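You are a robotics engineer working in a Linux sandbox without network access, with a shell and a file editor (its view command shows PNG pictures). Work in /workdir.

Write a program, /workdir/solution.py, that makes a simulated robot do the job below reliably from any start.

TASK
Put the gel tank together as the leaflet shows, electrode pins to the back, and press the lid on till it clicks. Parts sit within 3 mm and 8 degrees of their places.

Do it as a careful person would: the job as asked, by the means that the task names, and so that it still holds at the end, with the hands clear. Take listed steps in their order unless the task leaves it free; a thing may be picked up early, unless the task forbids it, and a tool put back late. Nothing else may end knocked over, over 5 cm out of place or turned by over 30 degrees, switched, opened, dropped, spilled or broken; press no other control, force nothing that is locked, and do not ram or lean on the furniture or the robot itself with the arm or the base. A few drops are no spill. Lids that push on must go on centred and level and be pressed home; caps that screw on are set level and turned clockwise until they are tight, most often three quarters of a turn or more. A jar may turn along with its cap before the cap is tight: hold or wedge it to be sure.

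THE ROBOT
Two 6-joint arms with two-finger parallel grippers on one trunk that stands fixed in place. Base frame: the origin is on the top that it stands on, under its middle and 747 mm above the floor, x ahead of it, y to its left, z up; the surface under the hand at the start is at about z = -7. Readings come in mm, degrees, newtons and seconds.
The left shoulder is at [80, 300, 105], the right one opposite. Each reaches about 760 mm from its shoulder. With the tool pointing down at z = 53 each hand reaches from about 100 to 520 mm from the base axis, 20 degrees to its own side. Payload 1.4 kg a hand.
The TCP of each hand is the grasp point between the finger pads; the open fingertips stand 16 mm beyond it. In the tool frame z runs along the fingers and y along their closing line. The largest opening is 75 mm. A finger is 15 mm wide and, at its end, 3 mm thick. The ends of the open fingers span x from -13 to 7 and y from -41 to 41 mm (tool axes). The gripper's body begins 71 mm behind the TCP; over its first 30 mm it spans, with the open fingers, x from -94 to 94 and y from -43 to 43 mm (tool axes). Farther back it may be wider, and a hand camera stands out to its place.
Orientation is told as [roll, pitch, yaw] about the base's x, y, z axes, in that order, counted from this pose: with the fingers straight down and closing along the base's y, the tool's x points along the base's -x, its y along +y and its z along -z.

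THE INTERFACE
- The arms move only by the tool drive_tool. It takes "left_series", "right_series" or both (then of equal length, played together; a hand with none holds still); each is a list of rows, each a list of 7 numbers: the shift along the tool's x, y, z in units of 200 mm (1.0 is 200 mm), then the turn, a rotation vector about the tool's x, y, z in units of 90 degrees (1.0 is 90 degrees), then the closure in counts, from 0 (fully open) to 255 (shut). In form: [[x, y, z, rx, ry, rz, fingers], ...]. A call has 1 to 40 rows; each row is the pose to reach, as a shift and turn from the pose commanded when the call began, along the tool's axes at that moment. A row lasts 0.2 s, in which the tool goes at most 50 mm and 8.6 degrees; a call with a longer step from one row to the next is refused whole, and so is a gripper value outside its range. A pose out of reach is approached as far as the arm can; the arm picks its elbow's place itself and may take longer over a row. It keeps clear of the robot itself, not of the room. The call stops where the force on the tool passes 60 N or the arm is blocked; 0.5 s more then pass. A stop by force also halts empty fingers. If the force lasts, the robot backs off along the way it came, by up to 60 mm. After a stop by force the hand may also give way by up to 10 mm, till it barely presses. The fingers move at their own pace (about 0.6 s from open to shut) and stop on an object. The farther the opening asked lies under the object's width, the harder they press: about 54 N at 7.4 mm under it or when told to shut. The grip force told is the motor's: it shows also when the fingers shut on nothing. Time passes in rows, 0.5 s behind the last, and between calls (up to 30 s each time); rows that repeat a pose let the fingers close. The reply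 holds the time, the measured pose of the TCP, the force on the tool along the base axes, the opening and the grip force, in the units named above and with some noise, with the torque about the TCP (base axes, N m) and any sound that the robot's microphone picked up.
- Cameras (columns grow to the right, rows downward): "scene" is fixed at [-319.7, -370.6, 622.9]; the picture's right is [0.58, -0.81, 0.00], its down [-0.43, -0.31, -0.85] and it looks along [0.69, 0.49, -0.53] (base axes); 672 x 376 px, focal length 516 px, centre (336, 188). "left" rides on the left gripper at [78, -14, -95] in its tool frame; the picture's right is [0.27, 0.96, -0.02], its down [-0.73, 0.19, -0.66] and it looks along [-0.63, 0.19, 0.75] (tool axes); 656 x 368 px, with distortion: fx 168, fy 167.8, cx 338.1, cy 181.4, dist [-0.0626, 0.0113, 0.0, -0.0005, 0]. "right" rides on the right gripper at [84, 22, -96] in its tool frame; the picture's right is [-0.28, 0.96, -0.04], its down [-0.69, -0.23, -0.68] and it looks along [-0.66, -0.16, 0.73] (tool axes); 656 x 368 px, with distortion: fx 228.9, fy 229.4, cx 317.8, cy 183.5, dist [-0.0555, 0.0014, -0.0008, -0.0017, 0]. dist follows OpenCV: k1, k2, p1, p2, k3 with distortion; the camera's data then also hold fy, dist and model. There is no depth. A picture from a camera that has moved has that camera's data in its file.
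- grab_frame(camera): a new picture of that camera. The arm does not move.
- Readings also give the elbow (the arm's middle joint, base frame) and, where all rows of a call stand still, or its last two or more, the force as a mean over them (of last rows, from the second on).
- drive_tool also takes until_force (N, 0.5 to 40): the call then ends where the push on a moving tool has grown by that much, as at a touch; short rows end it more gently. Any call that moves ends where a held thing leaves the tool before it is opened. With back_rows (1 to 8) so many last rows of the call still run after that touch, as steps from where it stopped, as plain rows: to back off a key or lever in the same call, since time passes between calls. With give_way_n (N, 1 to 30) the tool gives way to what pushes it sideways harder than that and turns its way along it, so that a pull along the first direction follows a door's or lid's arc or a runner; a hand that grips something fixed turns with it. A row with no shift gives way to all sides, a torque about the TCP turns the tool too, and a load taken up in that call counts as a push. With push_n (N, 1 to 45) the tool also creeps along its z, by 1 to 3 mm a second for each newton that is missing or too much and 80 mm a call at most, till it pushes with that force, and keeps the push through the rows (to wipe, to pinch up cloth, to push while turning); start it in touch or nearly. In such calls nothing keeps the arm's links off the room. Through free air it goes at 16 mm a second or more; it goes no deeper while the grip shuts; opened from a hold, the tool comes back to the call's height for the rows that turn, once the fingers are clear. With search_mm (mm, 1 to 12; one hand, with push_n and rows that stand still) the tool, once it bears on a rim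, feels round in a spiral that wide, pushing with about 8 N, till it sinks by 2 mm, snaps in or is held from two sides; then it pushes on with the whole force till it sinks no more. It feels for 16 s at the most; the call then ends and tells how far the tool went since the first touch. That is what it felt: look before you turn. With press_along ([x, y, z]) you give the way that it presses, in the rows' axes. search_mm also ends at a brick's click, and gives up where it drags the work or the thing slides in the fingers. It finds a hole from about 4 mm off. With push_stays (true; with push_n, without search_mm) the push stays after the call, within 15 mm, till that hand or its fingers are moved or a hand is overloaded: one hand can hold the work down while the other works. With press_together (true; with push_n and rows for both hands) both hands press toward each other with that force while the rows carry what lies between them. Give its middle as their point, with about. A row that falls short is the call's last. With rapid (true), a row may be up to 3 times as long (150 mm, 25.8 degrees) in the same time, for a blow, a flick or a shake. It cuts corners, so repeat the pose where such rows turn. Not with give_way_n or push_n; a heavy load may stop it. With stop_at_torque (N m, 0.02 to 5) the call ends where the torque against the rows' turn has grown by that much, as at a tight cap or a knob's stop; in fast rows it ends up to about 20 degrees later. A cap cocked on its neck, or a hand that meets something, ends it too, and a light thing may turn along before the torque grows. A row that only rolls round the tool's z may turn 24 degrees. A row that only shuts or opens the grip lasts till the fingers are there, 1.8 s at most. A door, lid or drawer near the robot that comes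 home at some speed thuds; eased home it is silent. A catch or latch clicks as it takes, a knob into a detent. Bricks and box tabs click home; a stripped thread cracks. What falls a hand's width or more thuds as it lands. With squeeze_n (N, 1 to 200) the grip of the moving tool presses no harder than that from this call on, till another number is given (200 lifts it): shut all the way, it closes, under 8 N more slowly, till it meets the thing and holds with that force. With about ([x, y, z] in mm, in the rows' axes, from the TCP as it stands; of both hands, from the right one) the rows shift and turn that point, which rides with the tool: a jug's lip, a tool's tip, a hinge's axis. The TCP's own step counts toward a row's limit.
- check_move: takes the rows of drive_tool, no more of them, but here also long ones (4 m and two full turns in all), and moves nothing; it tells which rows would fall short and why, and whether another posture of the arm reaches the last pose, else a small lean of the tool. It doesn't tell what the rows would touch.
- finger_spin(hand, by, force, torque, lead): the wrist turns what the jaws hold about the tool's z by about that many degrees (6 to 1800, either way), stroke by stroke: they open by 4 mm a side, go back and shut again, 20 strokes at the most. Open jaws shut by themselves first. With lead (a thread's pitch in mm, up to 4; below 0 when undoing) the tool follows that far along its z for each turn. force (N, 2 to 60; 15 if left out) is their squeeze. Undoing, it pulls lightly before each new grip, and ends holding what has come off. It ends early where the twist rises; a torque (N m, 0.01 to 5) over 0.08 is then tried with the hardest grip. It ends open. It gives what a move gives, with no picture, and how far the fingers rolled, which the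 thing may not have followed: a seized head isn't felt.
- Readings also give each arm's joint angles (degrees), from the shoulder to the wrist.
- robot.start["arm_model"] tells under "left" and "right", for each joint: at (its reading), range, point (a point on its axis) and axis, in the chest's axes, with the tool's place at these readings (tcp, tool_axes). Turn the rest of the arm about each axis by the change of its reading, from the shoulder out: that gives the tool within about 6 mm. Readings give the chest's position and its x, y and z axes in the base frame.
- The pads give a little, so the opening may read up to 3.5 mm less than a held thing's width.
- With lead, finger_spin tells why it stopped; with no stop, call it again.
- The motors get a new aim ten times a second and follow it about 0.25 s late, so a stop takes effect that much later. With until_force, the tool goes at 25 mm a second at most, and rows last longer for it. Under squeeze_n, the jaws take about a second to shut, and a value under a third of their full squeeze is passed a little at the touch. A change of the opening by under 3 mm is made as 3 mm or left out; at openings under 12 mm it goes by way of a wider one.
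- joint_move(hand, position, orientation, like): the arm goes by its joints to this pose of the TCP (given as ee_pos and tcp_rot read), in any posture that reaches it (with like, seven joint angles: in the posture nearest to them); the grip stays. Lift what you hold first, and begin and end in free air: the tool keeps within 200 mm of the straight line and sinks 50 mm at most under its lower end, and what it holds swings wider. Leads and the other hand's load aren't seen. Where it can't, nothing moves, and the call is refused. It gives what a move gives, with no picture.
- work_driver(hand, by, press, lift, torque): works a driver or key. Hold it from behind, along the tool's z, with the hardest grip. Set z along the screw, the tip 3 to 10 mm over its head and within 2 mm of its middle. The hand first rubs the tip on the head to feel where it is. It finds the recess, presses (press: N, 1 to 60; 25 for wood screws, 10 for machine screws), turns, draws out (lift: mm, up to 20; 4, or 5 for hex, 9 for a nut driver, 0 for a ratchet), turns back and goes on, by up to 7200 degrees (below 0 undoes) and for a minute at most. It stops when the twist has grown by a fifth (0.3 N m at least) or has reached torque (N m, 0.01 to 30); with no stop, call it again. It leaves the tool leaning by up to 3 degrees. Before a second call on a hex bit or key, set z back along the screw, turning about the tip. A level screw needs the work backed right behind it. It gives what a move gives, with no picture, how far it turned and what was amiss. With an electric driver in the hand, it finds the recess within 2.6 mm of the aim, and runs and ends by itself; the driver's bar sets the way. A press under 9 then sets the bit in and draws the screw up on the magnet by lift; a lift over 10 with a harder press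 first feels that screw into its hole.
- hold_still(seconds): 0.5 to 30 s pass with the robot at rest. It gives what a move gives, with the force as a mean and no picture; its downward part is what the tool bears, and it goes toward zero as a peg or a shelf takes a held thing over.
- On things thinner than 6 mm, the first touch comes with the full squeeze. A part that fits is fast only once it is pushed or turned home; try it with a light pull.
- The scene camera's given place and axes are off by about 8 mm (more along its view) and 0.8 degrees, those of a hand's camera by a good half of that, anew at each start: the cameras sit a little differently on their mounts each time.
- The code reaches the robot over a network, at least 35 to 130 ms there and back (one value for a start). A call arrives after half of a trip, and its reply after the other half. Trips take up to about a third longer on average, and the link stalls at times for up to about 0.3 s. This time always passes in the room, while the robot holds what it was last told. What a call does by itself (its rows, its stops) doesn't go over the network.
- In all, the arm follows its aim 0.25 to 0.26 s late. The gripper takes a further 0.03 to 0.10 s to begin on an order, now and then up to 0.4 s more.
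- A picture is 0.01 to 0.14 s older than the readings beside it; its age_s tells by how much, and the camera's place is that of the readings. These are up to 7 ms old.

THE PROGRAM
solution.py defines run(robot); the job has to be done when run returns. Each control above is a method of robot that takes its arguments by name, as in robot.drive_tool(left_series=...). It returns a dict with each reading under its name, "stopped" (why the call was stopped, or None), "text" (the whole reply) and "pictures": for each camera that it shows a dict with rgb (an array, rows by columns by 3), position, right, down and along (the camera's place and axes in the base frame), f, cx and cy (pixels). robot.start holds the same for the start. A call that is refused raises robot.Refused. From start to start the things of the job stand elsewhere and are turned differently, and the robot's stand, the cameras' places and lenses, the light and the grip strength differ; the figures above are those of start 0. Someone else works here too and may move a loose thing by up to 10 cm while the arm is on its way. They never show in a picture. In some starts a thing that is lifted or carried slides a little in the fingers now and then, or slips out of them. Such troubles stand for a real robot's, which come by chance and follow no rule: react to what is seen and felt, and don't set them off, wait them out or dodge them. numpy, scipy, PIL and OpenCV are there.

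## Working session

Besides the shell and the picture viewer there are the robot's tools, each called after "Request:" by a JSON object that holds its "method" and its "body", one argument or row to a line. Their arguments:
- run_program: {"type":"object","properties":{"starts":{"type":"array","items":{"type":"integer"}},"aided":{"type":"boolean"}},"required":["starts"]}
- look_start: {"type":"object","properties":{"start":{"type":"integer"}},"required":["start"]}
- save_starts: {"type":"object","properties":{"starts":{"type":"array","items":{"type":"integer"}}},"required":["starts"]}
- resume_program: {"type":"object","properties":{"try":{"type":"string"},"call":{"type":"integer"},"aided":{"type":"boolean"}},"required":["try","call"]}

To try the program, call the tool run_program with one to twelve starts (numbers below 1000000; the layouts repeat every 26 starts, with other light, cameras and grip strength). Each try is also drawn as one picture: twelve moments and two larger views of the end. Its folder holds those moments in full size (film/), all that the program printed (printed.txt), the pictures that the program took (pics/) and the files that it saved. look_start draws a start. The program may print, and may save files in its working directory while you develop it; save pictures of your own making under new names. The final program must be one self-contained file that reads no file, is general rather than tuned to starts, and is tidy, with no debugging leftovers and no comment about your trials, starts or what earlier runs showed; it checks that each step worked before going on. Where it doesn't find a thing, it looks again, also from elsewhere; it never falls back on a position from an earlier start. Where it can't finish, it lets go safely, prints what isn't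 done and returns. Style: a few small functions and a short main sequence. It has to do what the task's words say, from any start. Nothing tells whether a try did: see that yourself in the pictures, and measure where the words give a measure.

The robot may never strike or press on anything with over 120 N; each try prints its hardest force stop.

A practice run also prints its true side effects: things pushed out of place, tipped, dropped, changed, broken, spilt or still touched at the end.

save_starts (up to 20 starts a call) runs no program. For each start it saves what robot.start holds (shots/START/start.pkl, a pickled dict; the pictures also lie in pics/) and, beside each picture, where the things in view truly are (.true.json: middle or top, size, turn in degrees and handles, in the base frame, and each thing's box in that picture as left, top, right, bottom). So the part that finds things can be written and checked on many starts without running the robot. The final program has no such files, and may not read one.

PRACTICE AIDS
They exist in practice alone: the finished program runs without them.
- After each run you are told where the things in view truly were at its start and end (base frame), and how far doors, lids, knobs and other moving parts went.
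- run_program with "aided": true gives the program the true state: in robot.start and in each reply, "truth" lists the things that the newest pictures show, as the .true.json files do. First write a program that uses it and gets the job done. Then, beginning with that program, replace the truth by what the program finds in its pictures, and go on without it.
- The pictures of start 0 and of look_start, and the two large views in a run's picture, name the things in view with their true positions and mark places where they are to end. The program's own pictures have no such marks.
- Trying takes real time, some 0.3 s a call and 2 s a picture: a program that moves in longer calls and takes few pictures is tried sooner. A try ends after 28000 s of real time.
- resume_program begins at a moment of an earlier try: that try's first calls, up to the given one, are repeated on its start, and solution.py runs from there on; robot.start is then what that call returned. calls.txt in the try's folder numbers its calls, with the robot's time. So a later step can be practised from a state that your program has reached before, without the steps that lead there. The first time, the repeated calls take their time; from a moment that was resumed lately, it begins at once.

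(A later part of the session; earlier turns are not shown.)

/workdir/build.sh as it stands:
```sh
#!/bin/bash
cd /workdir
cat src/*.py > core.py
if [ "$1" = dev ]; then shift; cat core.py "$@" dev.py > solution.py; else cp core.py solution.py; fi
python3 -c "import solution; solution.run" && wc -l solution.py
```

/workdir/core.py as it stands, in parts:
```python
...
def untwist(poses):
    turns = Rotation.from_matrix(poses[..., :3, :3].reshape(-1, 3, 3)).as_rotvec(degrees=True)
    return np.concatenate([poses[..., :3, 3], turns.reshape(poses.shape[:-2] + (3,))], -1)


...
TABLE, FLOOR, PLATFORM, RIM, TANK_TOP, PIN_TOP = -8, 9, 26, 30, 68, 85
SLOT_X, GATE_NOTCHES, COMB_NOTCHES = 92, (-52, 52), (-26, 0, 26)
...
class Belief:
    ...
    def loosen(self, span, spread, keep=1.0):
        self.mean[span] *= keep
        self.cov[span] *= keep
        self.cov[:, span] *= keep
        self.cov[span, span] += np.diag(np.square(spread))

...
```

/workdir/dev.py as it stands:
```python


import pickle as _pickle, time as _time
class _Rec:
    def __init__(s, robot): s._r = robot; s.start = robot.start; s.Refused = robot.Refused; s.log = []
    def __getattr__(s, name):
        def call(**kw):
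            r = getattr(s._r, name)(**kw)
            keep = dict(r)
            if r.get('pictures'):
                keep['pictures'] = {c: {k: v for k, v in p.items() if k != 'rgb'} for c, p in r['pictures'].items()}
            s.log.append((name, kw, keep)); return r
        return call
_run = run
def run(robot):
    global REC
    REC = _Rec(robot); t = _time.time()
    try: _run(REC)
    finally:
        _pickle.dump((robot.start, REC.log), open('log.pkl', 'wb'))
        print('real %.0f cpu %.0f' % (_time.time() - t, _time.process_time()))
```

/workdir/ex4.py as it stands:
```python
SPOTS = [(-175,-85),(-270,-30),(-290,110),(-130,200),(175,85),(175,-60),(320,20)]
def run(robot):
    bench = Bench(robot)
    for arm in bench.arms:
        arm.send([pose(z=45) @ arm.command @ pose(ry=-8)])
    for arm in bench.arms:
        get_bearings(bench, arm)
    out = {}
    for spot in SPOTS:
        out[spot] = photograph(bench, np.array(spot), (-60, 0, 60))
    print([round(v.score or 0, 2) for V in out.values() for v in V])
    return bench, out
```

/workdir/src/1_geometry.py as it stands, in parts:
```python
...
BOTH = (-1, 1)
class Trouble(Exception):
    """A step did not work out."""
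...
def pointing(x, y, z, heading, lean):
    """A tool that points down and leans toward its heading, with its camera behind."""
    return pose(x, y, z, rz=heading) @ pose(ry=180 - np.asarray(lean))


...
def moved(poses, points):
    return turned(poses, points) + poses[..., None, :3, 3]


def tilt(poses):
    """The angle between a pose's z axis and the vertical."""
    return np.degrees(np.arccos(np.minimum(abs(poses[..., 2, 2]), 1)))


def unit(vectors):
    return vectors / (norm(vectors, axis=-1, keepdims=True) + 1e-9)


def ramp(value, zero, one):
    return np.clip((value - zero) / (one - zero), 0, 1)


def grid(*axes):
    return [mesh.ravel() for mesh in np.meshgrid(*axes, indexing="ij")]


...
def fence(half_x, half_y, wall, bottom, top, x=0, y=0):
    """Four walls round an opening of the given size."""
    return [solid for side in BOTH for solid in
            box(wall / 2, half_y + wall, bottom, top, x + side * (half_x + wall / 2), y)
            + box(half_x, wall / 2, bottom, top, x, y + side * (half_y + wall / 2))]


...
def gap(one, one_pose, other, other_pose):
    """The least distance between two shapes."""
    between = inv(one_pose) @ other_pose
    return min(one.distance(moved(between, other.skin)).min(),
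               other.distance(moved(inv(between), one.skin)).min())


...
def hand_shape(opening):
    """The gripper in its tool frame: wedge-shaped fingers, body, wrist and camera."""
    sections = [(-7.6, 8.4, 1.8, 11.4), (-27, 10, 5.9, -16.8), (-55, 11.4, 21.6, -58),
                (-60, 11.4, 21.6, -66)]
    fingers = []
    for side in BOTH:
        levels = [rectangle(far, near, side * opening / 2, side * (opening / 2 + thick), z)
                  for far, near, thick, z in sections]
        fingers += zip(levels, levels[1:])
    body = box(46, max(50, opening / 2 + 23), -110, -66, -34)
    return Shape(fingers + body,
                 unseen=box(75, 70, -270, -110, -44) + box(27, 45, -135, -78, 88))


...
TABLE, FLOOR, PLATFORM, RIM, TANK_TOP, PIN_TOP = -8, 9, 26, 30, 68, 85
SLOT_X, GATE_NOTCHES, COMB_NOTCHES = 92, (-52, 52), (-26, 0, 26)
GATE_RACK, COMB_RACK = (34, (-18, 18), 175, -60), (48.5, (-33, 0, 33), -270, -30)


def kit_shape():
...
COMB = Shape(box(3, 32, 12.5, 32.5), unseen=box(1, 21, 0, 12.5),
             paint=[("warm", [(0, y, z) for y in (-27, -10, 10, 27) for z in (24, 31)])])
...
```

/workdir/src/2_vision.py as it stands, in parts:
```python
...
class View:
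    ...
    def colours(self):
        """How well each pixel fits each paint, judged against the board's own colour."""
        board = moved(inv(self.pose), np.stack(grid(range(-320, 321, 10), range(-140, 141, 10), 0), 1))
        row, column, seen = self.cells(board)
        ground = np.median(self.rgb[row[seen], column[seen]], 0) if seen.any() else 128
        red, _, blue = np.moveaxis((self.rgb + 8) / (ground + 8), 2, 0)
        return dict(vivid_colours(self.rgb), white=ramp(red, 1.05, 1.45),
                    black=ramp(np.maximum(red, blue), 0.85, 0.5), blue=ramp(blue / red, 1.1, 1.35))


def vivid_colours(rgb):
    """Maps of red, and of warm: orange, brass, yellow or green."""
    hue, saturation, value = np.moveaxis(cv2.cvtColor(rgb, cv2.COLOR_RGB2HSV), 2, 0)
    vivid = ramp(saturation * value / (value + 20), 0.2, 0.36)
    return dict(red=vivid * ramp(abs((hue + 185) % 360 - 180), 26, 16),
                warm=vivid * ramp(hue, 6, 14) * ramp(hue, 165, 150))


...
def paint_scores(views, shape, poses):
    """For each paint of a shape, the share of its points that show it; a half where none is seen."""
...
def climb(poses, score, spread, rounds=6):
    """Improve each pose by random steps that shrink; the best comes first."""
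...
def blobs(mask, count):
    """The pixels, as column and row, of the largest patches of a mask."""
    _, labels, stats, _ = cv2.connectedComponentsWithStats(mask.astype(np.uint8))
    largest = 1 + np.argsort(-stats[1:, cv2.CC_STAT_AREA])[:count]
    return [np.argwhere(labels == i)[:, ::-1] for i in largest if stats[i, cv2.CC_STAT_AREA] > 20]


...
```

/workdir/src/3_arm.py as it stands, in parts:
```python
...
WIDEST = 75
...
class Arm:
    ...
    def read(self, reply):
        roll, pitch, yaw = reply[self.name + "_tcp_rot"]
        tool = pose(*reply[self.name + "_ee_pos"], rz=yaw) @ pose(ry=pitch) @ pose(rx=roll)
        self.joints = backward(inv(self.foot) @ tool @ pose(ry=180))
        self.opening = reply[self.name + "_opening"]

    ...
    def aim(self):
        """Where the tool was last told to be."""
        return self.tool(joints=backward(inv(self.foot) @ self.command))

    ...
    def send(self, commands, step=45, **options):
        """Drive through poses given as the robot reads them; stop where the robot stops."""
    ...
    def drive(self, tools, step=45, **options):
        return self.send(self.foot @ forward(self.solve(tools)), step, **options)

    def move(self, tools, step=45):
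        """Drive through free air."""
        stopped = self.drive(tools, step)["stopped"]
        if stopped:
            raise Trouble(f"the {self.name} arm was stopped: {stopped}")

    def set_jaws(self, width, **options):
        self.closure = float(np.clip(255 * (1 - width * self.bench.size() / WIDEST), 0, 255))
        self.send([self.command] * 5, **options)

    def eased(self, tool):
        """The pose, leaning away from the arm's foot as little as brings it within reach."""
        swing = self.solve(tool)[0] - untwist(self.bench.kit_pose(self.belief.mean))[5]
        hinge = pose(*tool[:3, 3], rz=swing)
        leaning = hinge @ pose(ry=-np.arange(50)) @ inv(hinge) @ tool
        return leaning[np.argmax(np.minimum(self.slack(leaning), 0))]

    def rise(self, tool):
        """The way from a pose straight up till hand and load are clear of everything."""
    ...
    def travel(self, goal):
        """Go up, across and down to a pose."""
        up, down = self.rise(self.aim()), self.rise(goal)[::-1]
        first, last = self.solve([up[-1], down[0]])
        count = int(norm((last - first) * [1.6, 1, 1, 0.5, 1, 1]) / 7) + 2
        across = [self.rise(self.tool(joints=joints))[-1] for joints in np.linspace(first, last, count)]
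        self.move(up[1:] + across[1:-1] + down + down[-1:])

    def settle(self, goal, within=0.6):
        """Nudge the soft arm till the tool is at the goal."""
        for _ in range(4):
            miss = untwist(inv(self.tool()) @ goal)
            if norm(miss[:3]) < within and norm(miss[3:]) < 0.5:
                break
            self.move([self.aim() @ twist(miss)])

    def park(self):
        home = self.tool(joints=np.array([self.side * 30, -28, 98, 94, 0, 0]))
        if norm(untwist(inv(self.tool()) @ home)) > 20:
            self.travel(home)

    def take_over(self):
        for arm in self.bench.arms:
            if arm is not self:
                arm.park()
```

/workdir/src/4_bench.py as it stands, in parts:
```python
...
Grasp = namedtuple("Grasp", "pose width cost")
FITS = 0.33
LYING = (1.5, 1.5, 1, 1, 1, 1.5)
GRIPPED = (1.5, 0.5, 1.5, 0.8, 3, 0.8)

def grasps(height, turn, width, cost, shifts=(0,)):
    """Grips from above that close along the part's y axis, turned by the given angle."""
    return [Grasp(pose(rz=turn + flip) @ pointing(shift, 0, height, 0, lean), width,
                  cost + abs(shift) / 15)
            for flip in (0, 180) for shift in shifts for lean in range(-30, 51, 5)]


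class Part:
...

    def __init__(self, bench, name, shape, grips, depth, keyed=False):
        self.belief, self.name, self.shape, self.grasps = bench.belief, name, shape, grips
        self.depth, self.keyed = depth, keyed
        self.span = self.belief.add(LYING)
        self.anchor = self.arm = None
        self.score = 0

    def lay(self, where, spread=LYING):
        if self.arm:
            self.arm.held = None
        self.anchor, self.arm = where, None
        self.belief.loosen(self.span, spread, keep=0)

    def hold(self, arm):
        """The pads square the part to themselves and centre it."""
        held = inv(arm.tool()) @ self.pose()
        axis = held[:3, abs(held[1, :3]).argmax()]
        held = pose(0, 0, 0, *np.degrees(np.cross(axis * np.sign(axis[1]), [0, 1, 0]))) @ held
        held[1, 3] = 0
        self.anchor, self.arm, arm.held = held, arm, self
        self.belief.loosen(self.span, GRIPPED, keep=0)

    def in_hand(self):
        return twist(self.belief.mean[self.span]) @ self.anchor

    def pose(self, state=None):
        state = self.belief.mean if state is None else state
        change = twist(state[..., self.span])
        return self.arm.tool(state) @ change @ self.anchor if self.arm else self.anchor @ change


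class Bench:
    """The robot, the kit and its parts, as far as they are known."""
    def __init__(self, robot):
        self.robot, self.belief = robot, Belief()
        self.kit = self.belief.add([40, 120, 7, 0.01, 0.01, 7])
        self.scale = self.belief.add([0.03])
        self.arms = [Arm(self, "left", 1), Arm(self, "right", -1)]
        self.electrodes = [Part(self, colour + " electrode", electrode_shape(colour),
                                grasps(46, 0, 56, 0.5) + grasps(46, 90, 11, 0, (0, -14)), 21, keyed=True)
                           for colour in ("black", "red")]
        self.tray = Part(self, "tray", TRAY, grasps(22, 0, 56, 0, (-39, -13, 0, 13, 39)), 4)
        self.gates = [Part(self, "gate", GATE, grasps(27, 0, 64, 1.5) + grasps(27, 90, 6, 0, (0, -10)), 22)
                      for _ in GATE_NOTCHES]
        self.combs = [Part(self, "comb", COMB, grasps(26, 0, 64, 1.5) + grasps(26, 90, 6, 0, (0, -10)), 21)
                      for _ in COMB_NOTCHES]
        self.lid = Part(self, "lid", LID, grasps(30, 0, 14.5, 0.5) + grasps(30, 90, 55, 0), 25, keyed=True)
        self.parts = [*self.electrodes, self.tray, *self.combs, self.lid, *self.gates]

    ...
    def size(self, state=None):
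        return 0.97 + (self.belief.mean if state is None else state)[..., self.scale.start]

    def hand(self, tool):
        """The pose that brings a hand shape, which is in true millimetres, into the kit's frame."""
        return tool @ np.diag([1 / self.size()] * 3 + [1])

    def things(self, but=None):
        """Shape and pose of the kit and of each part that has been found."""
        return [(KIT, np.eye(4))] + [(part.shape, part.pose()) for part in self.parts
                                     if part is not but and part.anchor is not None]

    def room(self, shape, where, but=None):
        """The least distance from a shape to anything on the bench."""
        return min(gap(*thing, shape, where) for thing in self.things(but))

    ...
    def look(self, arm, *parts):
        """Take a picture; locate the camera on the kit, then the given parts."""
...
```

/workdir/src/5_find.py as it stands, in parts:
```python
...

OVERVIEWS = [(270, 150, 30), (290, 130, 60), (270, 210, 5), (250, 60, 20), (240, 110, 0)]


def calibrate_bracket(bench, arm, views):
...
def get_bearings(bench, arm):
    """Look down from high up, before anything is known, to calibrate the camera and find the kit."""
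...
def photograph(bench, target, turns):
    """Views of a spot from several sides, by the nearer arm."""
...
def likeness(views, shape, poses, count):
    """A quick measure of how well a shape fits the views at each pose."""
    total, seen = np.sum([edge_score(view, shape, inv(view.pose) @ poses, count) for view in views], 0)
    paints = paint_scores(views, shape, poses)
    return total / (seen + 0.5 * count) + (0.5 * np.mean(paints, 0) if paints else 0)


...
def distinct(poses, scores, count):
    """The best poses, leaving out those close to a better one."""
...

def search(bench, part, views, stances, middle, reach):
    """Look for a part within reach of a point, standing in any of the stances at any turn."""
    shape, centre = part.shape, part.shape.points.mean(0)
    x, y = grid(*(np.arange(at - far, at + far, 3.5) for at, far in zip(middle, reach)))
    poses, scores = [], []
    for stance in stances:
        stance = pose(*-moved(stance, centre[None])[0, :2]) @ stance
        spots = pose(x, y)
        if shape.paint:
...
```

View /workdir/v/a.png

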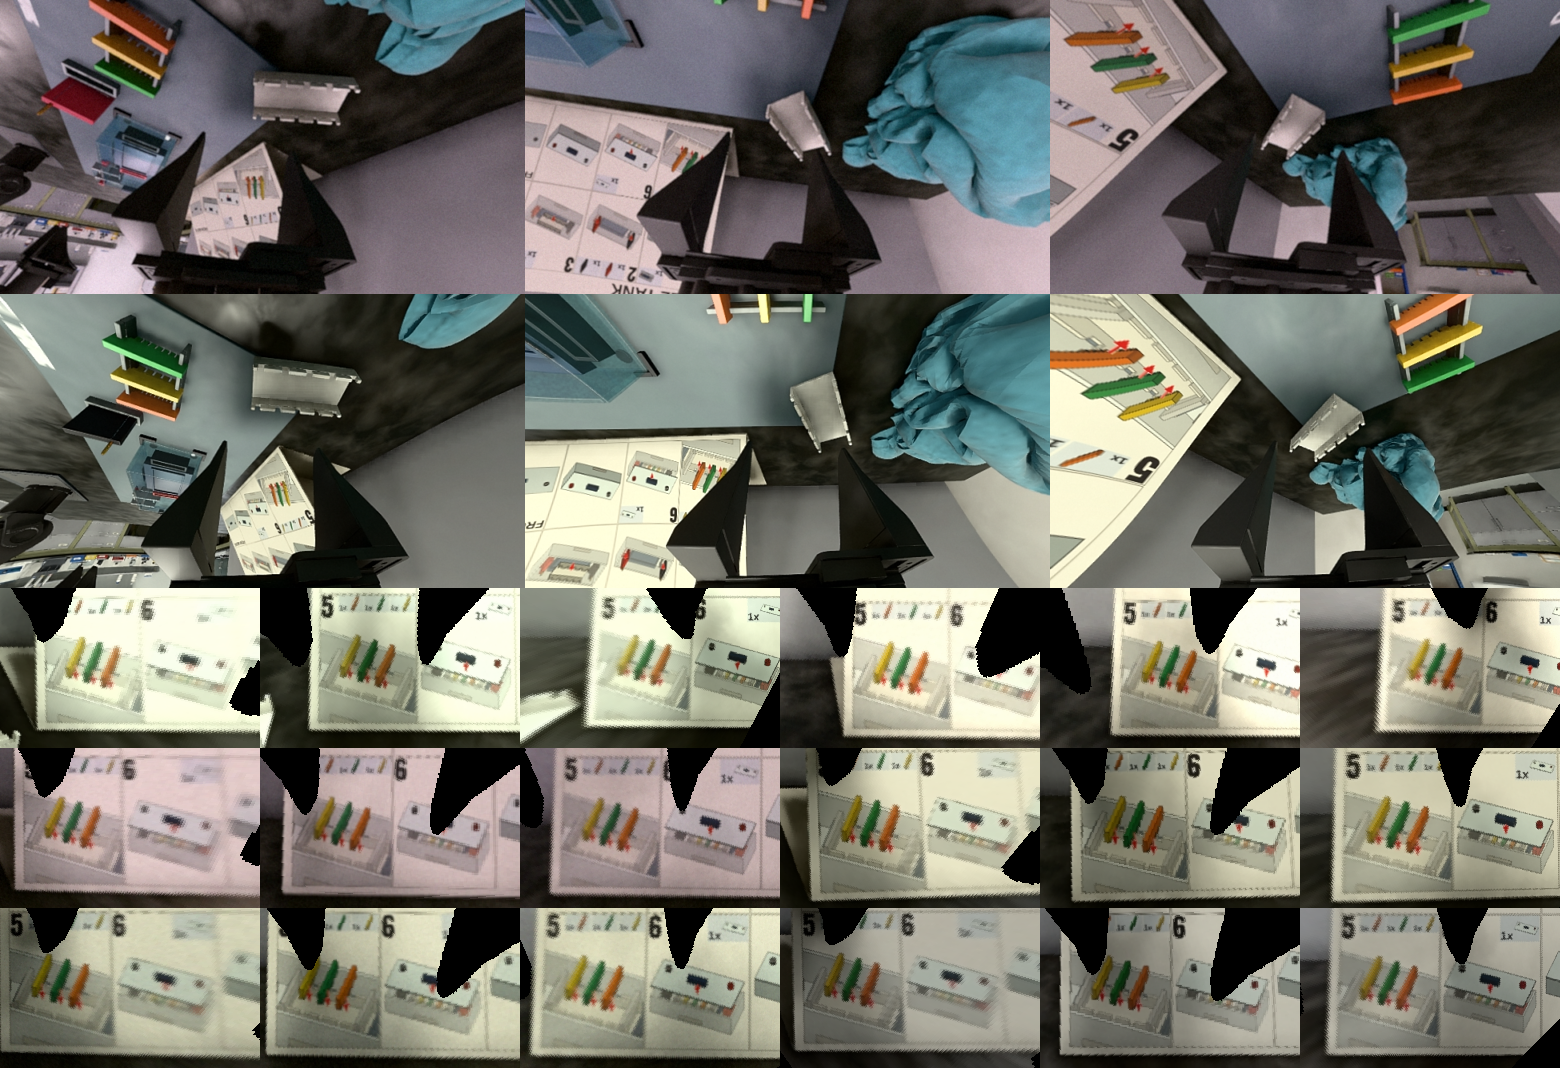

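```bash
cd /workdir && python3 - <<'E'
s=open('src/2_vision.py').read()
s=s.replace('''        return dict(vivid_colours(self.rgb), white=ramp(red, 1.05, 1.45),
''','''        white = np.maximum(ramp(red, 1.1, 1.5), ramp(red / blue, 1.04, 1.14) * ramp(red, 0.55, 0.85))
        return dict(vivid_colours(self.rgb), white=white,
''')
open('src/2_vision.py','w').write(s)

s=open('src/5_find.py').read()
a=s.index('def search(')
s=s[:a]+'''def search(bench, part, views, stances, middle):
    """Look for a part round a spot, in any of the stances and at any turn; None if not there."""
    shape, centre = part.shape, part.shape.points.mean(0)
    x, y = grid(*(np.arange(at - SEARCH_REACH, at + SEARCH_REACH, 3.5) for at in middle))
    poses, scores = [], []
    for stance in stances:
        stance = pose(*-moved(stance, centre[None])[0, :2]) @ stance
        spots = pose(x, y)
        if shape.paint:
            colour, points = shape.paint[0]
            cells = [view.cells(moved(inv(view.pose) @ spots @ stance, points.mean(0)[None]))
                     for view in views]
            votes = sum((view.colours[colour][row, column] - 0.6) * seen
                        for view, (row, column, seen) in zip(views, cells))
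            spots = spots[np.argsort(-votes[:, 0])[:2000]]
        for turn in range(0, 360 if part.keyed else 180, 6):
            tries = spots @ pose(rz=turn) @ stance
            fit = likeness(views, shape, tries, 48)
            best = np.argsort(-fit)[:100]
            poses.append(tries[best])
            scores.append(fit[best])
    rocking = 3 if np.ptp(shape.skin[:, 0]) > 100 else 0.7
    spread = [2, 2, rocking, rocking, rocking, 2.5]
    poses = climb(distinct(np.concatenate(poses), np.concatenate(scores), 24),
                  lambda tries: likeness(views, shape, tries, 150), spread)
    poses = [where for where in distinct(poses, -np.arange(len(poses)), 24)
             if all(gap(shape, where, *thing) > -2 for thing in bench.things(part)[1:])]
    sightings = []
    for where, fit in (confirm(bench, part, views, where, spread) for where in poses[:4]):
        paints = paint_scores(views, shape, where) or [1]
        if fit > 0.45 and min(paints) > 0.4:
            sightings.append((fit + np.mean(paints), where))
    return max(sightings, key=lambda sighting: sighting[0], default=(0, None))[1]


def locate(bench, parts, spots):
    """Find the parts, first at the given spots, then all over the bench. Return the last views."""
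    others = sorted(itertools.product((-330, -150, 0, 150, 330), (-90, 90)),
                    key=lambda other: norm(np.subtract(other, spots[0])))
    for spot in np.array([*spots, *others]):
        views = photograph(bench, spot, (-60, 0, 60))
        for part in parts:
            if part.anchor is None and views:
                part.lay(search(bench, part, views, part.stances, spot))
        if all(part.anchor is not None for part in parts):
            return views
    raise Trouble(f"the {parts[0].name} was not found")


def hue_of(rgb):
    return (cv2.cvtColor(np.float32(rgb), cv2.COLOR_RGB2HSV)[..., 0] + 30) % 360 - 30


def comb_hue(comb, views):
    points = moved(comb.pose(), COMB.paint[0][1])
    cells = [view.cells(moved(inv(view.pose), points)) for view in views]
    colours = np.vstack([view.rgb[row[seen], column[seen]] for view, (row, column, seen) in zip(views, cells)])
    return np.median(hue_of(colours[None]))


def read_comb_order(bench):
    """The combs' colours from left to right on the leaflet: 0 is orange, 1 yellow, 2 green."""
    up, x = np.mgrid[30:115, -260:20]
    sheet = moved(pose(y=172, z=TABLE, rx=62), np.stack([x, up, 0 * x], -1))
    for spot, turn in itertools.product(((-130, 200), (-170, 230), (-90, 170)), (60, 0, -60)):
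        for view in photograph(bench, np.array(spot), [turn]):
            row, column, seen = view.cells(moved(inv(view.pose), sheet))
            rgb = np.float32(200 * view.rgb[row, column] / np.percentile(view.rgb[row, column], 75, (0, 1)))
            vivid, hue = seen & (vivid_colours(rgb)["warm"] > 0.9), hue_of(rgb)
            patches = [patch for low, high in ((10, 36), (40, 68), (90, 160))
                       for patch in blobs(vivid & (low < hue) & (hue < high), 1) if len(patch) > 90]
            if len(patches) == 3:
                middles = np.array([patch.mean(0) for patch in patches])
                if (np.ptp(middles, axis=0) < (55, 20)).all():
                    return np.argsort(middles[:, 0])
    raise Trouble("the leaflet could not be read")


def survey(bench):
    """Find the kit and all its parts, and sort the combs as the leaflet shows them."""
    for arm in bench.arms:
        arm.send([pose(z=45) @ arm.command @ pose(ry=-8)])
    for arm in bench.arms:
        get_bearings(bench, arm)
    locate(bench, bench.gates, [GATE_RACK[2:]])
    locate(bench, [bench.lid], [(320, 20)])
    locate(bench, bench.electrodes, HOLDERS)
    locate(bench, [bench.tray], [(-300, 110)])
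    views = locate(bench, bench.combs, [COMB_RACK[2:]])
    by_hue = sorted(bench.combs, key=lambda comb: comb_hue(comb, views))
    bench.combs = [by_hue[colour] for colour in read_comb_order(bench)]


'''
s=s.replace("(240, 110, 0)]\n","(240, 110, 0)]\nSEARCH_REACH = 115\n")
open('src/5_find.py','w').write(s)

s=open('src/1_geometry.py').read()
s=s.replace('''(48.5, (-33, 0, 33), -270, -30)
''','''(48.5, (-33, 0, 33), -270, -30)
HOLDERS = [(175, 85), (-175, -85)]
''')
s=s.replace('''    for side in BOTH:
        solids += fence(6.1, 28.6, 3.8, 0, 11.8, side * 175.1, side * 85.1)
''','''    for side, holder in zip(BOTH, HOLDERS):
        solids += fence(6.1, 28.6, 3.8, 0, 11.8, *holder)
''')
open('src/1_geometry.py','w').write(s)

s=open('src/4_bench.py').read()
s=s.replace('''    def __init__(self, bench, name, shape, grips, depth, keyed=False):''','''    def __init__(self, bench, name, shape, grips, depth, heights=(0,), keyed=False):''')
s=s.replace('''        self.depth, self.keyed = depth, keyed
''','''        self.depth, self.keyed, self.stances = depth, keyed, pose(z=heights)
''')
s=s.replace("grasps(27, 90, 6, 0, (0, -10)), 22)","grasps(27, 90, 6, 0, (0, -10, 10, -20, 20)), 22, (0, 4.3))")
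s=s.replace("grasps(26, 90, 6, 0, (0, -10)), 21)","grasps(26, 90, 6, 0, (0, -10)), 21, (5.5,))")
s=s.replace("grasps(22, 0, 56, 0, (-39, -13, 0, 13, 39)), 4)","grasps(22, 0, 56, 0, (-39, -13, 0, 13, 39)) + grasps(22, 0, 4, 3, (-13, 13), (-26, 26)), 4)")
s=s.replace('''def grasps(height, turn, width, cost, shifts=(0,)):''','''def grasps(height, turn, width, cost, shifts=(0,), sides=(0,)):''')
s=s.replace("pointing(shift, 0, height, 0, lean)","pointing(shift, side, height, 0, lean)").replace("for flip in (0, 180) for shift in shifts for lean in range(-30, 51, 5)]","for flip in (0, 180) for shift in shifts for side in sides for lean in range(-20, 46, 5)]")
s=s.replace('''    def hold(self, arm):''','''    def hold(self, arm, grasp):''')
s=s.replace("        held[1, 3] = 0\n","        held[1, 3] -= (held @ grasp.pose)[1, 3]\n")
s=s.replace("self.anchor, self.arm, arm.held = held, arm, self","self.anchor, self.arm, self.width, arm.held = held, arm, grasp.width, self")
s=s.replace("self.anchor = self.arm = None","self.anchor = self.arm = self.width = None")
open('src/4_bench.py','w').write(s)
E
cat > src/6_plan.py <<'E'
# ---------------------------------------------------------------- planning

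Leg = namedtuple("Leg", "arm grasp goal")


def strain(arm, part, spots, grips):
    """How awkward each grip of a part is at each spot; infinite where out of reach."""
    tools = spots[:, None] @ np.array([grasp.pose for grasp in grips])
    slack = np.minimum(arm.slack(tools), arm.slack(pose(z=part.depth + 4) @ tools))
    cost = (tilt(tools) / 30) ** 2 + 3 * np.exp(-abs(slack) / 4)
    return np.where(slack > 0, cost + [1.5 + grasp.cost / 2 for grasp in grips], np.inf)


def jaw_opening(bench, part, tool, width):
    """How wide the jaws may stand round a part without touching anything else; None if not at all."""
    openings = (round(min(width * bench.size() + spare, WIDEST)) for spare in (18, 12, 7))
    return next((opening for opening, margin in zip(openings, (4, 3, 1.5))
                 if bench.room(hand_shape(opening), bench.hand(tool), part) > margin), None)


def rests(part):
    """Places where a part can wait for another grip."""
    if part.shape is COMB:
        notches = [(x + notch, y) for _, row, x, y in (COMB_RACK, GATE_RACK) for notch in row]
        return np.array([pose(x, y, 5.5, rz=turn) for x, y in notches for turn in (0, 180)])
    x, y, turn = grid(range(-270, 271, 60), (-110, 40, 110), range(0, 360, 15))
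    return pose(x, y, rz=turn)


def plan(bench, part, seat):
    """The first leg of the easiest way to a seat, with regrips where one grip won't do."""
    seats = [seat] if part.keyed else [seat, seat @ pose(rz=180)]
    spots = np.array([levelled(part.pose()), *seats, *rests(part)])
    grips = list(itertools.product(bench.arms, part.grasps))
    costs = np.hstack([strain(arm, part, spots, part.grasps) for arm in bench.arms])
    if part.arm:
        grips.append((part.arm, Grasp(inv(part.in_hand()), part.width, 0)))
        costs = np.hstack([costs, strain(part.arm, part, spots, grips[-1][1:])])
        costs[0, :-1], costs[0, -1] = np.inf, 0

    @functools.cache
    def is_free(spot):
        return spot <= len(seats) or all(
            bench.room(part.shape, pose(x, y, 3) @ spots[spot], part) > 0
            for x, y in ([(0, 0)] if part.shape is COMB else itertools.product((-5, 5), (-5, 5))))

    @functools.cache
    def is_clear(spot, grip):
        grasp = grips[grip][1]
        return (part.arm and not spot) or jaw_opening(bench, part, spots[spot] @ grasp.pose, grasp.width)

    while True:
        ahead = [np.where(np.isin(np.arange(len(spots)), range(1, 1 + len(seats))), 0, np.inf)]
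        for _ in range(3):
            ahead.append(np.minimum(ahead[-1], (costs + (costs + ahead[-1][:, None]).min(0)).min(1)))
        if np.isinf(ahead.pop()[0]):
            raise Trouble(f"no grip brings the {part.name} to its place")
        legs, here = [], 0
        while not 0 < here <= len(seats):
            there, grip = np.unravel_index((costs[here] + costs + ahead.pop()[:, None]).argmin(), costs.shape)
            legs.append((here, there, grip))
            here = there
        usable = True
        for *ends, grip in legs:
            for spot in ends:
                if not is_free(spot):
                    costs[spot], usable = np.inf, False
                elif not is_clear(spot, grip):
                    costs[spot, grip], usable = np.inf, False
        if usable:
            return [Leg(*grips[grip], spots[there]) for _, there, grip in legs]


E
python3 - <<'E'
s=open('/workdir/src/1_geometry.py').read()
s=s.replace('''def unit(''','''def levelled(where):
    """The pose with its steepest axis stood upright."""
    axis = where[:3, abs(where[2, :3]).argmax()]
    about = pose(*where[:3, 3])
    return about @ pose(0, 0, 0, *np.degrees(np.cross(axis * np.sign(axis[2]), [0, 0, 1]))) @ inv(about) @ where


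def unit(''')
open('/workdir/src/1_geometry.py','w').write(s)
E
./build.sh dev ex4.py; (python3 t2.py 0 13 1 > /tmp/a.txt 2>&1 & python3 t2.py 13 26 1 > /tmp/b.txt 2>&1; wait; cat /tmp/a.txt /tmp/b.txt | grep -E "NONE|^0 |^11 |^25 |^8 |rror|w4"; cat /tmp/a.txt /tmp/b.txt | awk '{printf $NF" "}')
```

```text
1097 solution.py
0 [363. 143.] lw56L20s14/16 lw56L10s25/20 lw4L5s3/23 lw6L5s22/22 lw6L5s19/19 lw6L0s23/16 lw6L5s27/21 lw6L5s28/20 rw55L0s23/25+lw55L10s21/20 t5
8 [357. -67.] rw56L10s15/13 rw11L5s10/12 lw56L15s17/11 rw6L40s17/44 rw6L5s30/20 lw6L15s36/14 lw6L15s36/9 lw6L20s41/10 rw55L10s25/14 t12
11 [340. -29.] lw11L0s25/15 rw56L0s16/17 lw56L5s24/13 lw6L20s8/28+lw6L5s29/17 rw6L5s30/19 lw6L5s32/14 lw6L5s32/11 lw6L10s36/12 rw55L10s26/14 t22
25 [374.  22.] rw11L10s18/21+lw11L5s23/19 lw11L0s22/18+rw11L5s18/12 lw56L5s22/13 lw6L20s23/32 rw6L10s30/15 lw6L5s30/14 lw6L5s30/11 lw6L10s35/13 rw55L20s17/14 t4
t5 t2 t3 t2 t2 t3 t2 t2 t12 t2 t2 t22 t3 t2 t4 t2 t3 t7 t2 t2 t2 t2 t2 t2 t3 t4 
```

```bash
cd /workdir && cat > src/7_act.py <<'E'
# ---------------------------------------------------------------- handling

def sight(bench, arm, part, spread):
    """Look at a part that may have shifted a little."""
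    bench.belief.loosen(part.span, spread)
    bench.look(arm, part)
    note('sight', part)
    if part.score is not None and part.score < FITS:
        raise Trouble(f"the {part.name} is not where it was")


def pick(bench, part, leg):
    """Come down on a part under the camera's eye, grip it and lift it clear."""
    arm, grasp = leg.arm, leg.grasp

    def tool(height):
        grip = levelled(part.pose()) @ grasp.pose
        grip[:3, 3] = (part.pose() @ grasp.pose)[:3, 3]
        return pose(z=height) @ grip

    arm.take_over()
    arm.travel(arm.rise(tool(0))[-1])
    sight(bench, arm, part, LYING)
    arm.set_jaws(jaw_opening(bench, part, tool(0), grasp.width) or grasp.width + 7)
    arm.lower(tool(30))
    sight(bench, arm, part, [0.5] * 6)
    arm.settle(arm.eased(tool(30)), 1)
    arm.lower(tool(0), 8)
    sight(bench, arm, part, [0.3] * 6)
    arm.settle(tool(0))
    note('pregrip', part)
    arm.set_jaws(0)
    note('gripped', part)
    if abs(arm.opening - grasp.width * bench.size() + 1) > 3.5:
        raise Trouble(f"the jaws missed the {part.name}")
    part.hold(arm, grasp)
    sight(bench, arm, part, [0] * 6)
    arm.move([pose(z=part.depth) @ arm.aim()], 8)
    arm.move(arm.rise(arm.aim()))
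    sight(bench, arm, part, GRIPPED)


def place(bench, part, goal):
    """Line a held part up over its goal, let it down till it is home, and let go."""
    arm = part.arm

    def tool(height):
        return pose(z=height) @ goal @ inv(part.in_hand())

    arm.travel(arm.rise(tool(0))[-1])
    sight(bench, arm, part, GRIPPED)
    arm.lower(tool(part.depth + 4))
    for _ in range(3):
        sight(bench, arm, part, [0.3] * 6)
        arm.settle(tool(part.depth + 3), 0.4)
    for height in np.linspace(part.depth + 1, -2, part.depth // 2 + 2):
        start = arm.aim() if height == part.depth + 1 else start
        reply = arm.drive([pose(z=height - part.depth - 3) @ start] * 3)
        note(f'down {height:.1f}', part, goal)
        if (inv(goal) @ part.pose())[2, 3] > max(height + 4, 2):
            reply = arm.send([arm.command] * 3, push_n=8, search_mm=4,
                             press_along=(-arm.tool()[2, :3]).tolist())
            note('search ' + reply['text'][-300:], part, goal)
            break
    sight(bench, arm, part, GRIPPED)
    opening = jaw_opening(bench, part, arm.tool(), part.width) or part.width + 7
    part.lay(part.pose())
    arm.set_jaws(opening)
    arm.move([pose(z=25) @ arm.aim()], 8)
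    sight(bench, arm, part, LYING)
    note('placed', part, goal)
    arm.move(arm.rise(arm.aim()))
    arm.set_jaws(WIDEST)


def fit(bench, part, seat):
    while True:
        legs = plan(bench, part, seat)
        note('plan ' + str([(l.arm.name, l.grasp.width, round(tilt(l.grasp.pose)), l.goal[:2, 3]) for l in legs]), part)
        pick(bench, part, legs[0])
        legs = plan(bench, part, seat)
        place(bench, part, legs[0].goal)
        if len(legs) == 1:
            return


def steps(bench):
    """Each part with its seat, in the leaflet's order."""
    black, red = bench.electrodes
    return [(red, pose(SLOT_X, 0, FLOOR)), (black, pose(-SLOT_X, 0, FLOOR)),
            (bench.tray, pose(z=PLATFORM)),
            *zip(bench.gates, pose(GATE_NOTCHES, 0, PLATFORM + 4.3)),
            *zip(bench.combs[::-1], pose(COMB_NOTCHES[::-1], 0, PLATFORM + 5.5)),
            (bench.lid, pose(z=TANK_TOP - 7.7))]


def run(robot):
    bench = Bench(robot)
    survey(bench)
    for part, seat in steps(bench):
        fit(bench, part, seat)
    for arm in bench.arms:
        arm.park()
E
python3 - <<'E'
s=open('/workdir/src/3_arm.py').read()
s=s.replace('''    def set_jaws(self, width, **options):
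        self.closure = float(np.clip(255 * (1 - width * self.bench.size() / WIDEST), 0, 255))
''','''    def set_jaws(self, opening, **options):
        self.closure = float(np.clip(255 * (1 - opening / WIDEST), 0, 255))
''')
s=s.replace('''    def settle(self''','''    def lower(self, goal, step=20):
        """Go down to a pose from above it."""
        path = [tool for tool in self.rise(goal)[:0:-1] if tool[2, 3] < self.aim()[2, 3]]
        self.move(path + [self.eased(goal)] * 2, step)

    def settle(self''')
open('/workdir/src/3_arm.py','w').write(s)
s=open('/workdir/dev.py').read()
s=s.replace('''_run = run
''','''_run = run
np.set_printoptions(precision=1, suppress=True, linewidth=200, floatmode='fixed')
_LINES = []
def note(tag, part=None, goal=None):
    s = '%3d %s' % (len(REC.log), tag)
    last = next((r for n, k, r in REC.log[::-1] if n != 'grab_frame'), REC.start)
    if part is not None and part.anchor is not None:
        w = part.pose(); s += ' %s sc %s at %s' % (part.name, part.score and round(part.score, 2), untwist(w if goal is None else inv(goal) @ w))
        name = next(k for n, k, r in REC.log[::-1] if n == 'drive_tool'); name = 'left' if 'left_series' in name else 'right'
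        s += ' op %.1f F %s' % (last[name + '_opening'], np.array(last.get(name + '_mean force', last[name + '_wrist_force'])))
        if part.arm: s += ' hand %s' % part.belief.mean[part.span]
    _LINES.append(s)
''')
s=s.replace("        print('real","        open('notes.txt', 'w').write('\\n'.join(_LINES) + '\\n')\n        print('real")
open('/workdir/dev.py','w').write(s)
E
./build.sh dev
```

```text
1205 solution.py
```

Request:
{"method": "run_program", "body": {
  "starts": [6,22],
  "aided": true
}}

```text
start 6: the program crashed; ended at 189 s after 111 calls; force stops 0; side effects: none; picture: runs/009_start6/film.png
truly, at the start (base frame, mm): black electrode middle [277.0, 153.0, 40.0], turned -95.0 degrees; red electrode middle [423.0, -215.0, 40.0], turned -92.0 degrees; gel casting tray middle [444.0, 199.0, 15.0], turned 70.0 degrees; casting gate middle [282.0, -191.0, 23.0], turned 88.0 degrees; casting gate middle [281.0, -226.0, 23.0], turned 88.0 degrees; yellow gel comb middle [328.0, 192.0, 24.0], turned 88.0 degrees; green gel comb middle [331.0, 256.0, 24.0], turned 88.0 degrees; orange gel comb middle [330.0, 224.0, 24.0], turned 88.0 degrees; gel tank lid middle [365.0, -409.0, 16.0], turned -130.0 degrees; teal lab t-shirt middle [441.0, 448.0, 39.0], its own corners (two of the hem, then the upper outer ends) [[445.0, 354.0, -2.0], [423.0, 459.0, -4.0], [566.0, 362.0, 7.0], [378.0, 382.0, -4.0]], the middle of its top edge [478.0, 557.0, -1.0], 12% lying open; gel tank middle [348.0, -40.0, 36.0], turned -92.0 degrees; gel tank kit board middle [348.0, -40.0, 12.0], turned -92.0 degrees; gel tank leaflet middle [619.0, -53.0, 128.0], turned -94.0 degrees
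truly, at the end (base frame, mm): black electrode middle [277.0, 153.0, 40.0], turned -95.0 degrees; red electrode middle [494.0, -214.0, 35.0], turned -95.0 degrees; gel casting tray middle [444.0, 199.0, 15.0], turned 70.0 degrees; casting gate middle [282.0, -191.0, 23.0], turned 88.0 degrees; casting gate middle [281.0, -226.0, 23.0], turned 88.0 degrees; yellow gel comb middle [328.0, 192.0, 24.0], turned 88.0 degrees; green gel comb middle [331.0, 256.0, 24.0], turned 88.0 degrees; orange gel comb middle [330.0, 224.0, 24.0], turned 88.0 degrees; gel tank lid middle [365.0, -409.0, 16.0], turned -130.0 degrees; gel tank middle [348.0, -40.0, 36.0], turned -92.0 degrees; gel tank kit board middle [348.0, -40.0, 12.0], turned -92.0 degrees; gel tank leaflet middle [619.0, -53.0, 128.0], turned -94.0 degrees; teal lab t-shirt middle [441.0, 448.0, 39.0], its own corners (two of the hem, then the upper outer ends) [[445.0, 354.0, -2.0], [423.0, 459.0, -4.0], [566.0, 362.0, 7.0], [378.0, 382.0, -4.0]], the middle of its top edge [478.0, 557.0, -1.0], 12% lying open
real 190 cpu 36
Traceback (most recent call last):
  File "solution.py", line 1201, in run
    try: _run(REC)
         ~~~~^^^^^
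  File "solution.py", line 1170, in run
    fit(bench, part, seat)
    ~~~^^^^^^^^^^^^^^^^^^^
  File "solution.py", line 1151, in fit
    place(bench, part, legs[0].goal)
    ~~~~~^^^^^^^^^^^^^^^^^^^^^^^^^^^
  File "solution.py", line 1139, in place
    sight(bench, arm, part, LYING)
    ~~~~~^^^^^^^^^^^^^^^^^^^^^^^^^
  File "solution.py", line 1078, in sight
    raise Trouble(f"the {part.name} is not where it was")
<run_path>.Trouble: the red electrode is not where it was

start 22: the program crashed; ended at 179 s after 114 calls; force stops 0; side effects: none; picture: runs/009_start22/film.png
truly, at the start (base frame, mm): black electrode middle [283.0, 167.0, 44.0], turned -90.0 degrees; red electrode middle [460.0, -157.0, 44.0], turned -91.0 degrees; gel casting tray middle [486.0, 241.0, 19.0], turned 169.0 degrees; casting gate middle [309.0, -161.0, 27.0], turned 90.0 degrees; casting gate middle [310.0, -196.0, 27.0], turned 90.0 degrees; yellow gel comb middle [337.0, 228.0, 28.0], turned 90.0 degrees; green gel comb middle [337.0, 294.0, 28.0], turned -90.0 degrees; orange gel comb middle [337.0, 261.0, 28.0], turned 90.0 degrees; gel tank lid middle [381.0, -261.0, 22.0], turned 6.0 degrees; teal lab t-shirt middle [438.0, 487.0, 42.0], its own corners (two of the hem, then the upper outer ends) [[447.0, 393.0, 2.0], [419.0, 497.0, 0.0], [567.0, 407.0, 10.0], [379.0, 418.0, -1.0]], the middle of its top edge [470.0, 597.0, 3.0], 12% lying open; gel tank middle [368.0, -5.0, 40.0], turned -90.0 degrees; gel tank kit board middle [368.0, -5.0, 15.0], turned -90.0 degrees; gel tank leaflet middle [637.0, -17.0, 131.0], turned -90.0 degrees
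truly, at the end (base frame, mm): black electrode middle [283.0, 167.0, 44.0], turned -90.0 degrees; red electrode middle [438.0, -160.0, 44.0], turned -92.0 degrees; gel casting tray middle [486.0, 241.0, 19.0], turned 169.0 degrees; casting gate middle [309.0, -161.0, 27.0], turned 90.0 degrees; casting gate middle [310.0, -196.0, 27.0], turned 90.0 degrees; yellow gel comb middle [337.0, 228.0, 28.0], turned 90.0 degrees; green gel comb middle [337.0, 294.0, 28.0], turned -90.0 degrees; orange gel comb middle [337.0, 261.0, 28.0], turned 90.0 degrees; gel tank lid middle [381.0, -261.0, 22.0], turned 6.0 degrees; gel tank middle [368.0, -5.0, 40.0], turned -90.0 degrees; gel tank kit board middle [368.0, -5.0, 15.0], turned -90.0 degrees; gel tank leaflet middle [637.0, -17.0, 131.0], turned -90.0 degrees; teal lab t-shirt middle [438.0, 487.0, 42.0], its own corners (two of the hem, then the upper outer ends) [[447.0, 393.0, 2.0], [419.0, 497.0, 0.0], [567.0, 407.0, 10.0], [379.0, 418.0, -1.0]], the middle of its top edge [470.0, 597.0, 3.0], 12% lying open
real 184 cpu 35
Traceback (most recent call last):
  File "solution.py", line 1201, in run
    try: _run(REC)
         ~~~~^^^^^
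  File "solution.py", line 1170, in run
    fit(bench, part, seat)
    ~~~^^^^^^^^^^^^^^^^^^^
  File "solution.py", line 1151, in fit
    place(bench, part, legs[0].goal)
    ~~~~~^^^^^^^^^^^^^^^^^^^^^^^^^^^
  File "solution.py", line 1139, in place
    sight(bench, arm, part, LYING)
    ~~~~~^^^^^^^^^^^^^^^^^^^^^^^^^
  File "solution.py", line 1078, in sight
    raise Trouble(f"the {part.name} is not where it was")
<run_path>.Trouble: the red electrode is not where it was
```

```bash
cd /workdir && cut -c1-420 runs/009_start6/notes.txt | sed 's/red electrode//'; head -12 runs/009_start22/notes.txt| sed 's/red electrode//'
```

```text
 59 plan [('right', 11, 5, array([92.0,  0.0]))]  sc 0 at [175.2  85.2  -0.5  -0.0  -0.0   0.4] op 75.1 F [-3.3  2.0 -2.1]
 62 sight  sc 0.68 at [174.7  86.4  -1.1   0.3   0.4  -0.0] op 75.1 F [-4.0 -0.9 -1.1]
 65 sight  sc 0.68 at [175.0  87.2  -1.7   0.6   0.2   0.1] op 29.2 F [ 0.4 -0.1  2.2]
 68 sight  sc 0.68 at [175.2  87.6  -2.1   0.6   0.3   0.1] op 29.2 F [ 0.1 -0.2  1.6]
 72 pregrip  sc 0.68 at [175.2  87.6  -2.1   0.6   0.3   0.1] op 29.2 F [ 0.1  0.1 -0.5]
 73 gripped  sc 0.68 at [175.2  87.6  -2.1   0.6   0.3   0.1] op 9.6 F [-0.6  0.0 -0.0]
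 74 sight  sc 0.71 at [174.9  88.4  -1.3   1.7   0.6   0.5] op 9.6 F [-0.6  0.0 -0.0] hand [ 0.0 -0.4 -1.2 -0.7 -1.0 -0.2]
 77 sight  sc 0.82 at [175.4  86.7 101.8   0.8   0.6  -0.8] op 9.6 F [-1.3  0.3 -1.8] hand [ 0.7 -0.8 -1.4 -0.3 -0.1  1.3]
 79 sight  sc 0.83 at [175.8  87.3 101.8   0.8   0.5  -1.0] op 9.6 F [1.7 0.2 0.5] hand [ 0.8 -0.9 -1.4 -0.3 -0.0  1.5]
 81 sight  sc 0.86 at [175.2  90.3 122.0   4.0   1.0  -0.9] op 9.6 F [ 0.1  0.2 -1.4] hand [ 0.9 -0.8 -1.5 -0.2 -0.1  1.3]
 86 sight  sc 0.86 at [176.1  86.9 125.4   2.6   0.6  -0.9] op 9.6 F [-0.4 -1.0  0.4] hand [ 0.9 -0.7 -1.6 -0.2 -0.1  1.3]
 91 sight  sc 0.78 at [177.8  77.2 112.7  -0.3   0.2  -1.0] op 9.6 F [-6.7 -1.3 -3.6] hand [ 0.8 -0.9 -1.4 -0.4  0.0  1.6]
 96 down 22.0  sc 0.78 at [  3.6 -10.6  11.4  -0.0  -0.2  -0.0] op 9.6 F [2.3 0.6 0.6] hand [ 0.8 -0.9 -1.4 -0.4  0.0  1.6]
 97 down 19.8  sc 0.78 at [ 2.7 -9.8 11.0  0.1 -0.1  0.1] op 9.6 F [1.5 0.2 1.2] hand [ 0.8 -0.9 -1.4 -0.4  0.0  1.6]
 98 down 17.6  sc 0.78 at [ 2.6 -9.8  7.5 -0.0 -0.1  0.1] op 9.6 F [3.9 1.1 1.8] hand [ 0.8 -0.9 -1.4 -0.4  0.0  1.6]
 99 down 15.5  sc 0.78 at [ 2.0 -9.3  5.3 -0.0 -0.1  0.1] op 9.6 F [2.7 0.4 1.1] hand [ 0.8 -0.9 -1.4 -0.4  0.0  1.6]
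100 down 13.3  sc 0.78 at [ 1.9 -8.5  4.6  0.1 -0.1  0.1] op 9.6 F [1.9 0.4 0.8] hand [ 0.8 -0.9 -1.4 -0.4  0.0  1.6]
101 down 11.1  sc 0.78 at [ 1.8 -8.0  2.4  0.2 -0.1  0.1] op 9.6 F [1.3 0.5 0.8] hand [ 0.8 -0.9 -1.4 -0.4  0.0  1.6]
102 down 8.9  sc 0.78 at [ 1.4 -7.3  1.0  0.2 -0.1  0.1] op 9.6 F [2.5 0.5 1.5] hand [ 0.8 -0.9 -1.4 -0.4  0.0  1.6]
103 down 6.7  sc 0.78 at [ 1.6 -6.9 -0.7  0.2 -0.1  0.1] op 9.6 F [2.1 0.5 1.2] hand [ 0.8 -0.9 -1.4 -0.4  0.0  1.6]
104 down 4.5  sc 0.78 at [ 1.0 -5.8 -1.1  0.4 -0.0  0.1] op 9.6 F [0.8 0.2 0.9] hand [ 0.8 -0.9 -1.4 -0.4  0.0  1.6]
105 down 2.4  sc 0.78 at [ 1.3 -5.7 -4.5  0.3 -0.1  0.1] op 9.6 F [3.0 0.7 1.6] hand [ 0.8 -0.9 -1.4 -0.4  0.0  1.6]
106 down 0.2  sc 0.78 at [ 0.7 -5.1 -6.4  0.3 -0.0  0.1] op 9.6 F [3.3 0.6 1.4] hand [ 0.8 -0.9 -1.4 -0.4  0.0  1.6]
107 down -2.0  sc 0.78 at [ 0.6 -5.4 -7.9  0.2 -0.1  0.1] op 9.6 F [-0.9 -0.2 -0.4] hand [ 0.8 -0.9 -1.4 -0.4  0.0  1.6]
108 sight  sc 0.8 at [175.8  81.6  93.4  -0.0   0.1  -1.0] op 9.6 F [-0.9 -0.2 -0.4] hand [ 0.5 -1.2 -0.8 -0.6  0.2  1.9]
111 sight  sc 0.27 at [175.8  81.6  93.4  -0.0   0.1  -1.0] op 28.9 F [ 5.2  1.2 -0.2]
 59 plan [('right', 11, 10, array([92.0,  0.0]))]  sc 0 at [154.5  92.3  -0.4   0.1  -0.3  -1.6] op 75.0 F [-5.9  5.9 -2.9]
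 62 sight  sc 0.72 at [154.2  93.1  -1.1   0.2   0.1  -1.5] op 75.0 F [-4.3 -1.7 -2.7]
 65 sight  sc 0.72 at [154.2  93.2  -1.0  -0.1   0.0  -1.8] op 28.6 F [3.7 1.5 1.7]
 71 sight  sc 0.76 at [154.4  93.5  -1.3   0.0   0.1  -1.8] op 28.6 F [-6.7 -2.8 -0.5]
 75 pregrip  sc 0.76 at [154.4  93.5  -1.3   0.0   0.1  -1.8] op 28.6 F [-3.7 -0.3 -1.5]
 76 gripped  sc 0.76 at [154.4  93.5  -1.3   0.0   0.1  -1.8] op 10.1 F [1.6 0.8 0.1]
 77 sight  sc 0.8 at [153.2  93.5  -1.4  -0.1  -0.3  -2.3] op 10.1 F [1.6 0.8 0.1] hand [-0.4 -0.0 -0.1  0.2  0.2  0.5]
 80 sight  sc 0.84 at [154.0  99.7  94.7   4.2   1.4  -2.3] op 9.9 F [-0.8 -0.8 -1.7] hand [-1.2 -0.2  0.4  0.4 -0.2  0.6]
 82 sight  sc 0.83 at [152.9 102.8  98.7   4.9   1.9  -2.4] op 9.9 F [-2.7 -1.0 -1.6] hand [-1.5 -0.3  1.0  0.3  0.0  0.7]
 84 sight  sc 0.83 at [152.2 106.0 119.0   8.0   2.9  -2.5] op 9.9 F [-9.0 -1.9 -5.8] hand [-1.6 -0.4  1.4  0.2  0.2  0.8]
 89 sight  sc 0.81 at [159.0  86.5 101.3   2.4   0.9  -2.4] op 9.9 F [9.4 4.0 4.9] hand [-1.5 -0.4  1.2  0.2  0.2  0.8]
 94 sight  sc 0.76 at [161.8  76.6  91.3   0.2  -0.0  -2.4] op 9.9 F [ 2.3 -0.1  1.8] hand [-1.4 -0.4  1.0  0.3  0.1  0.8]
```

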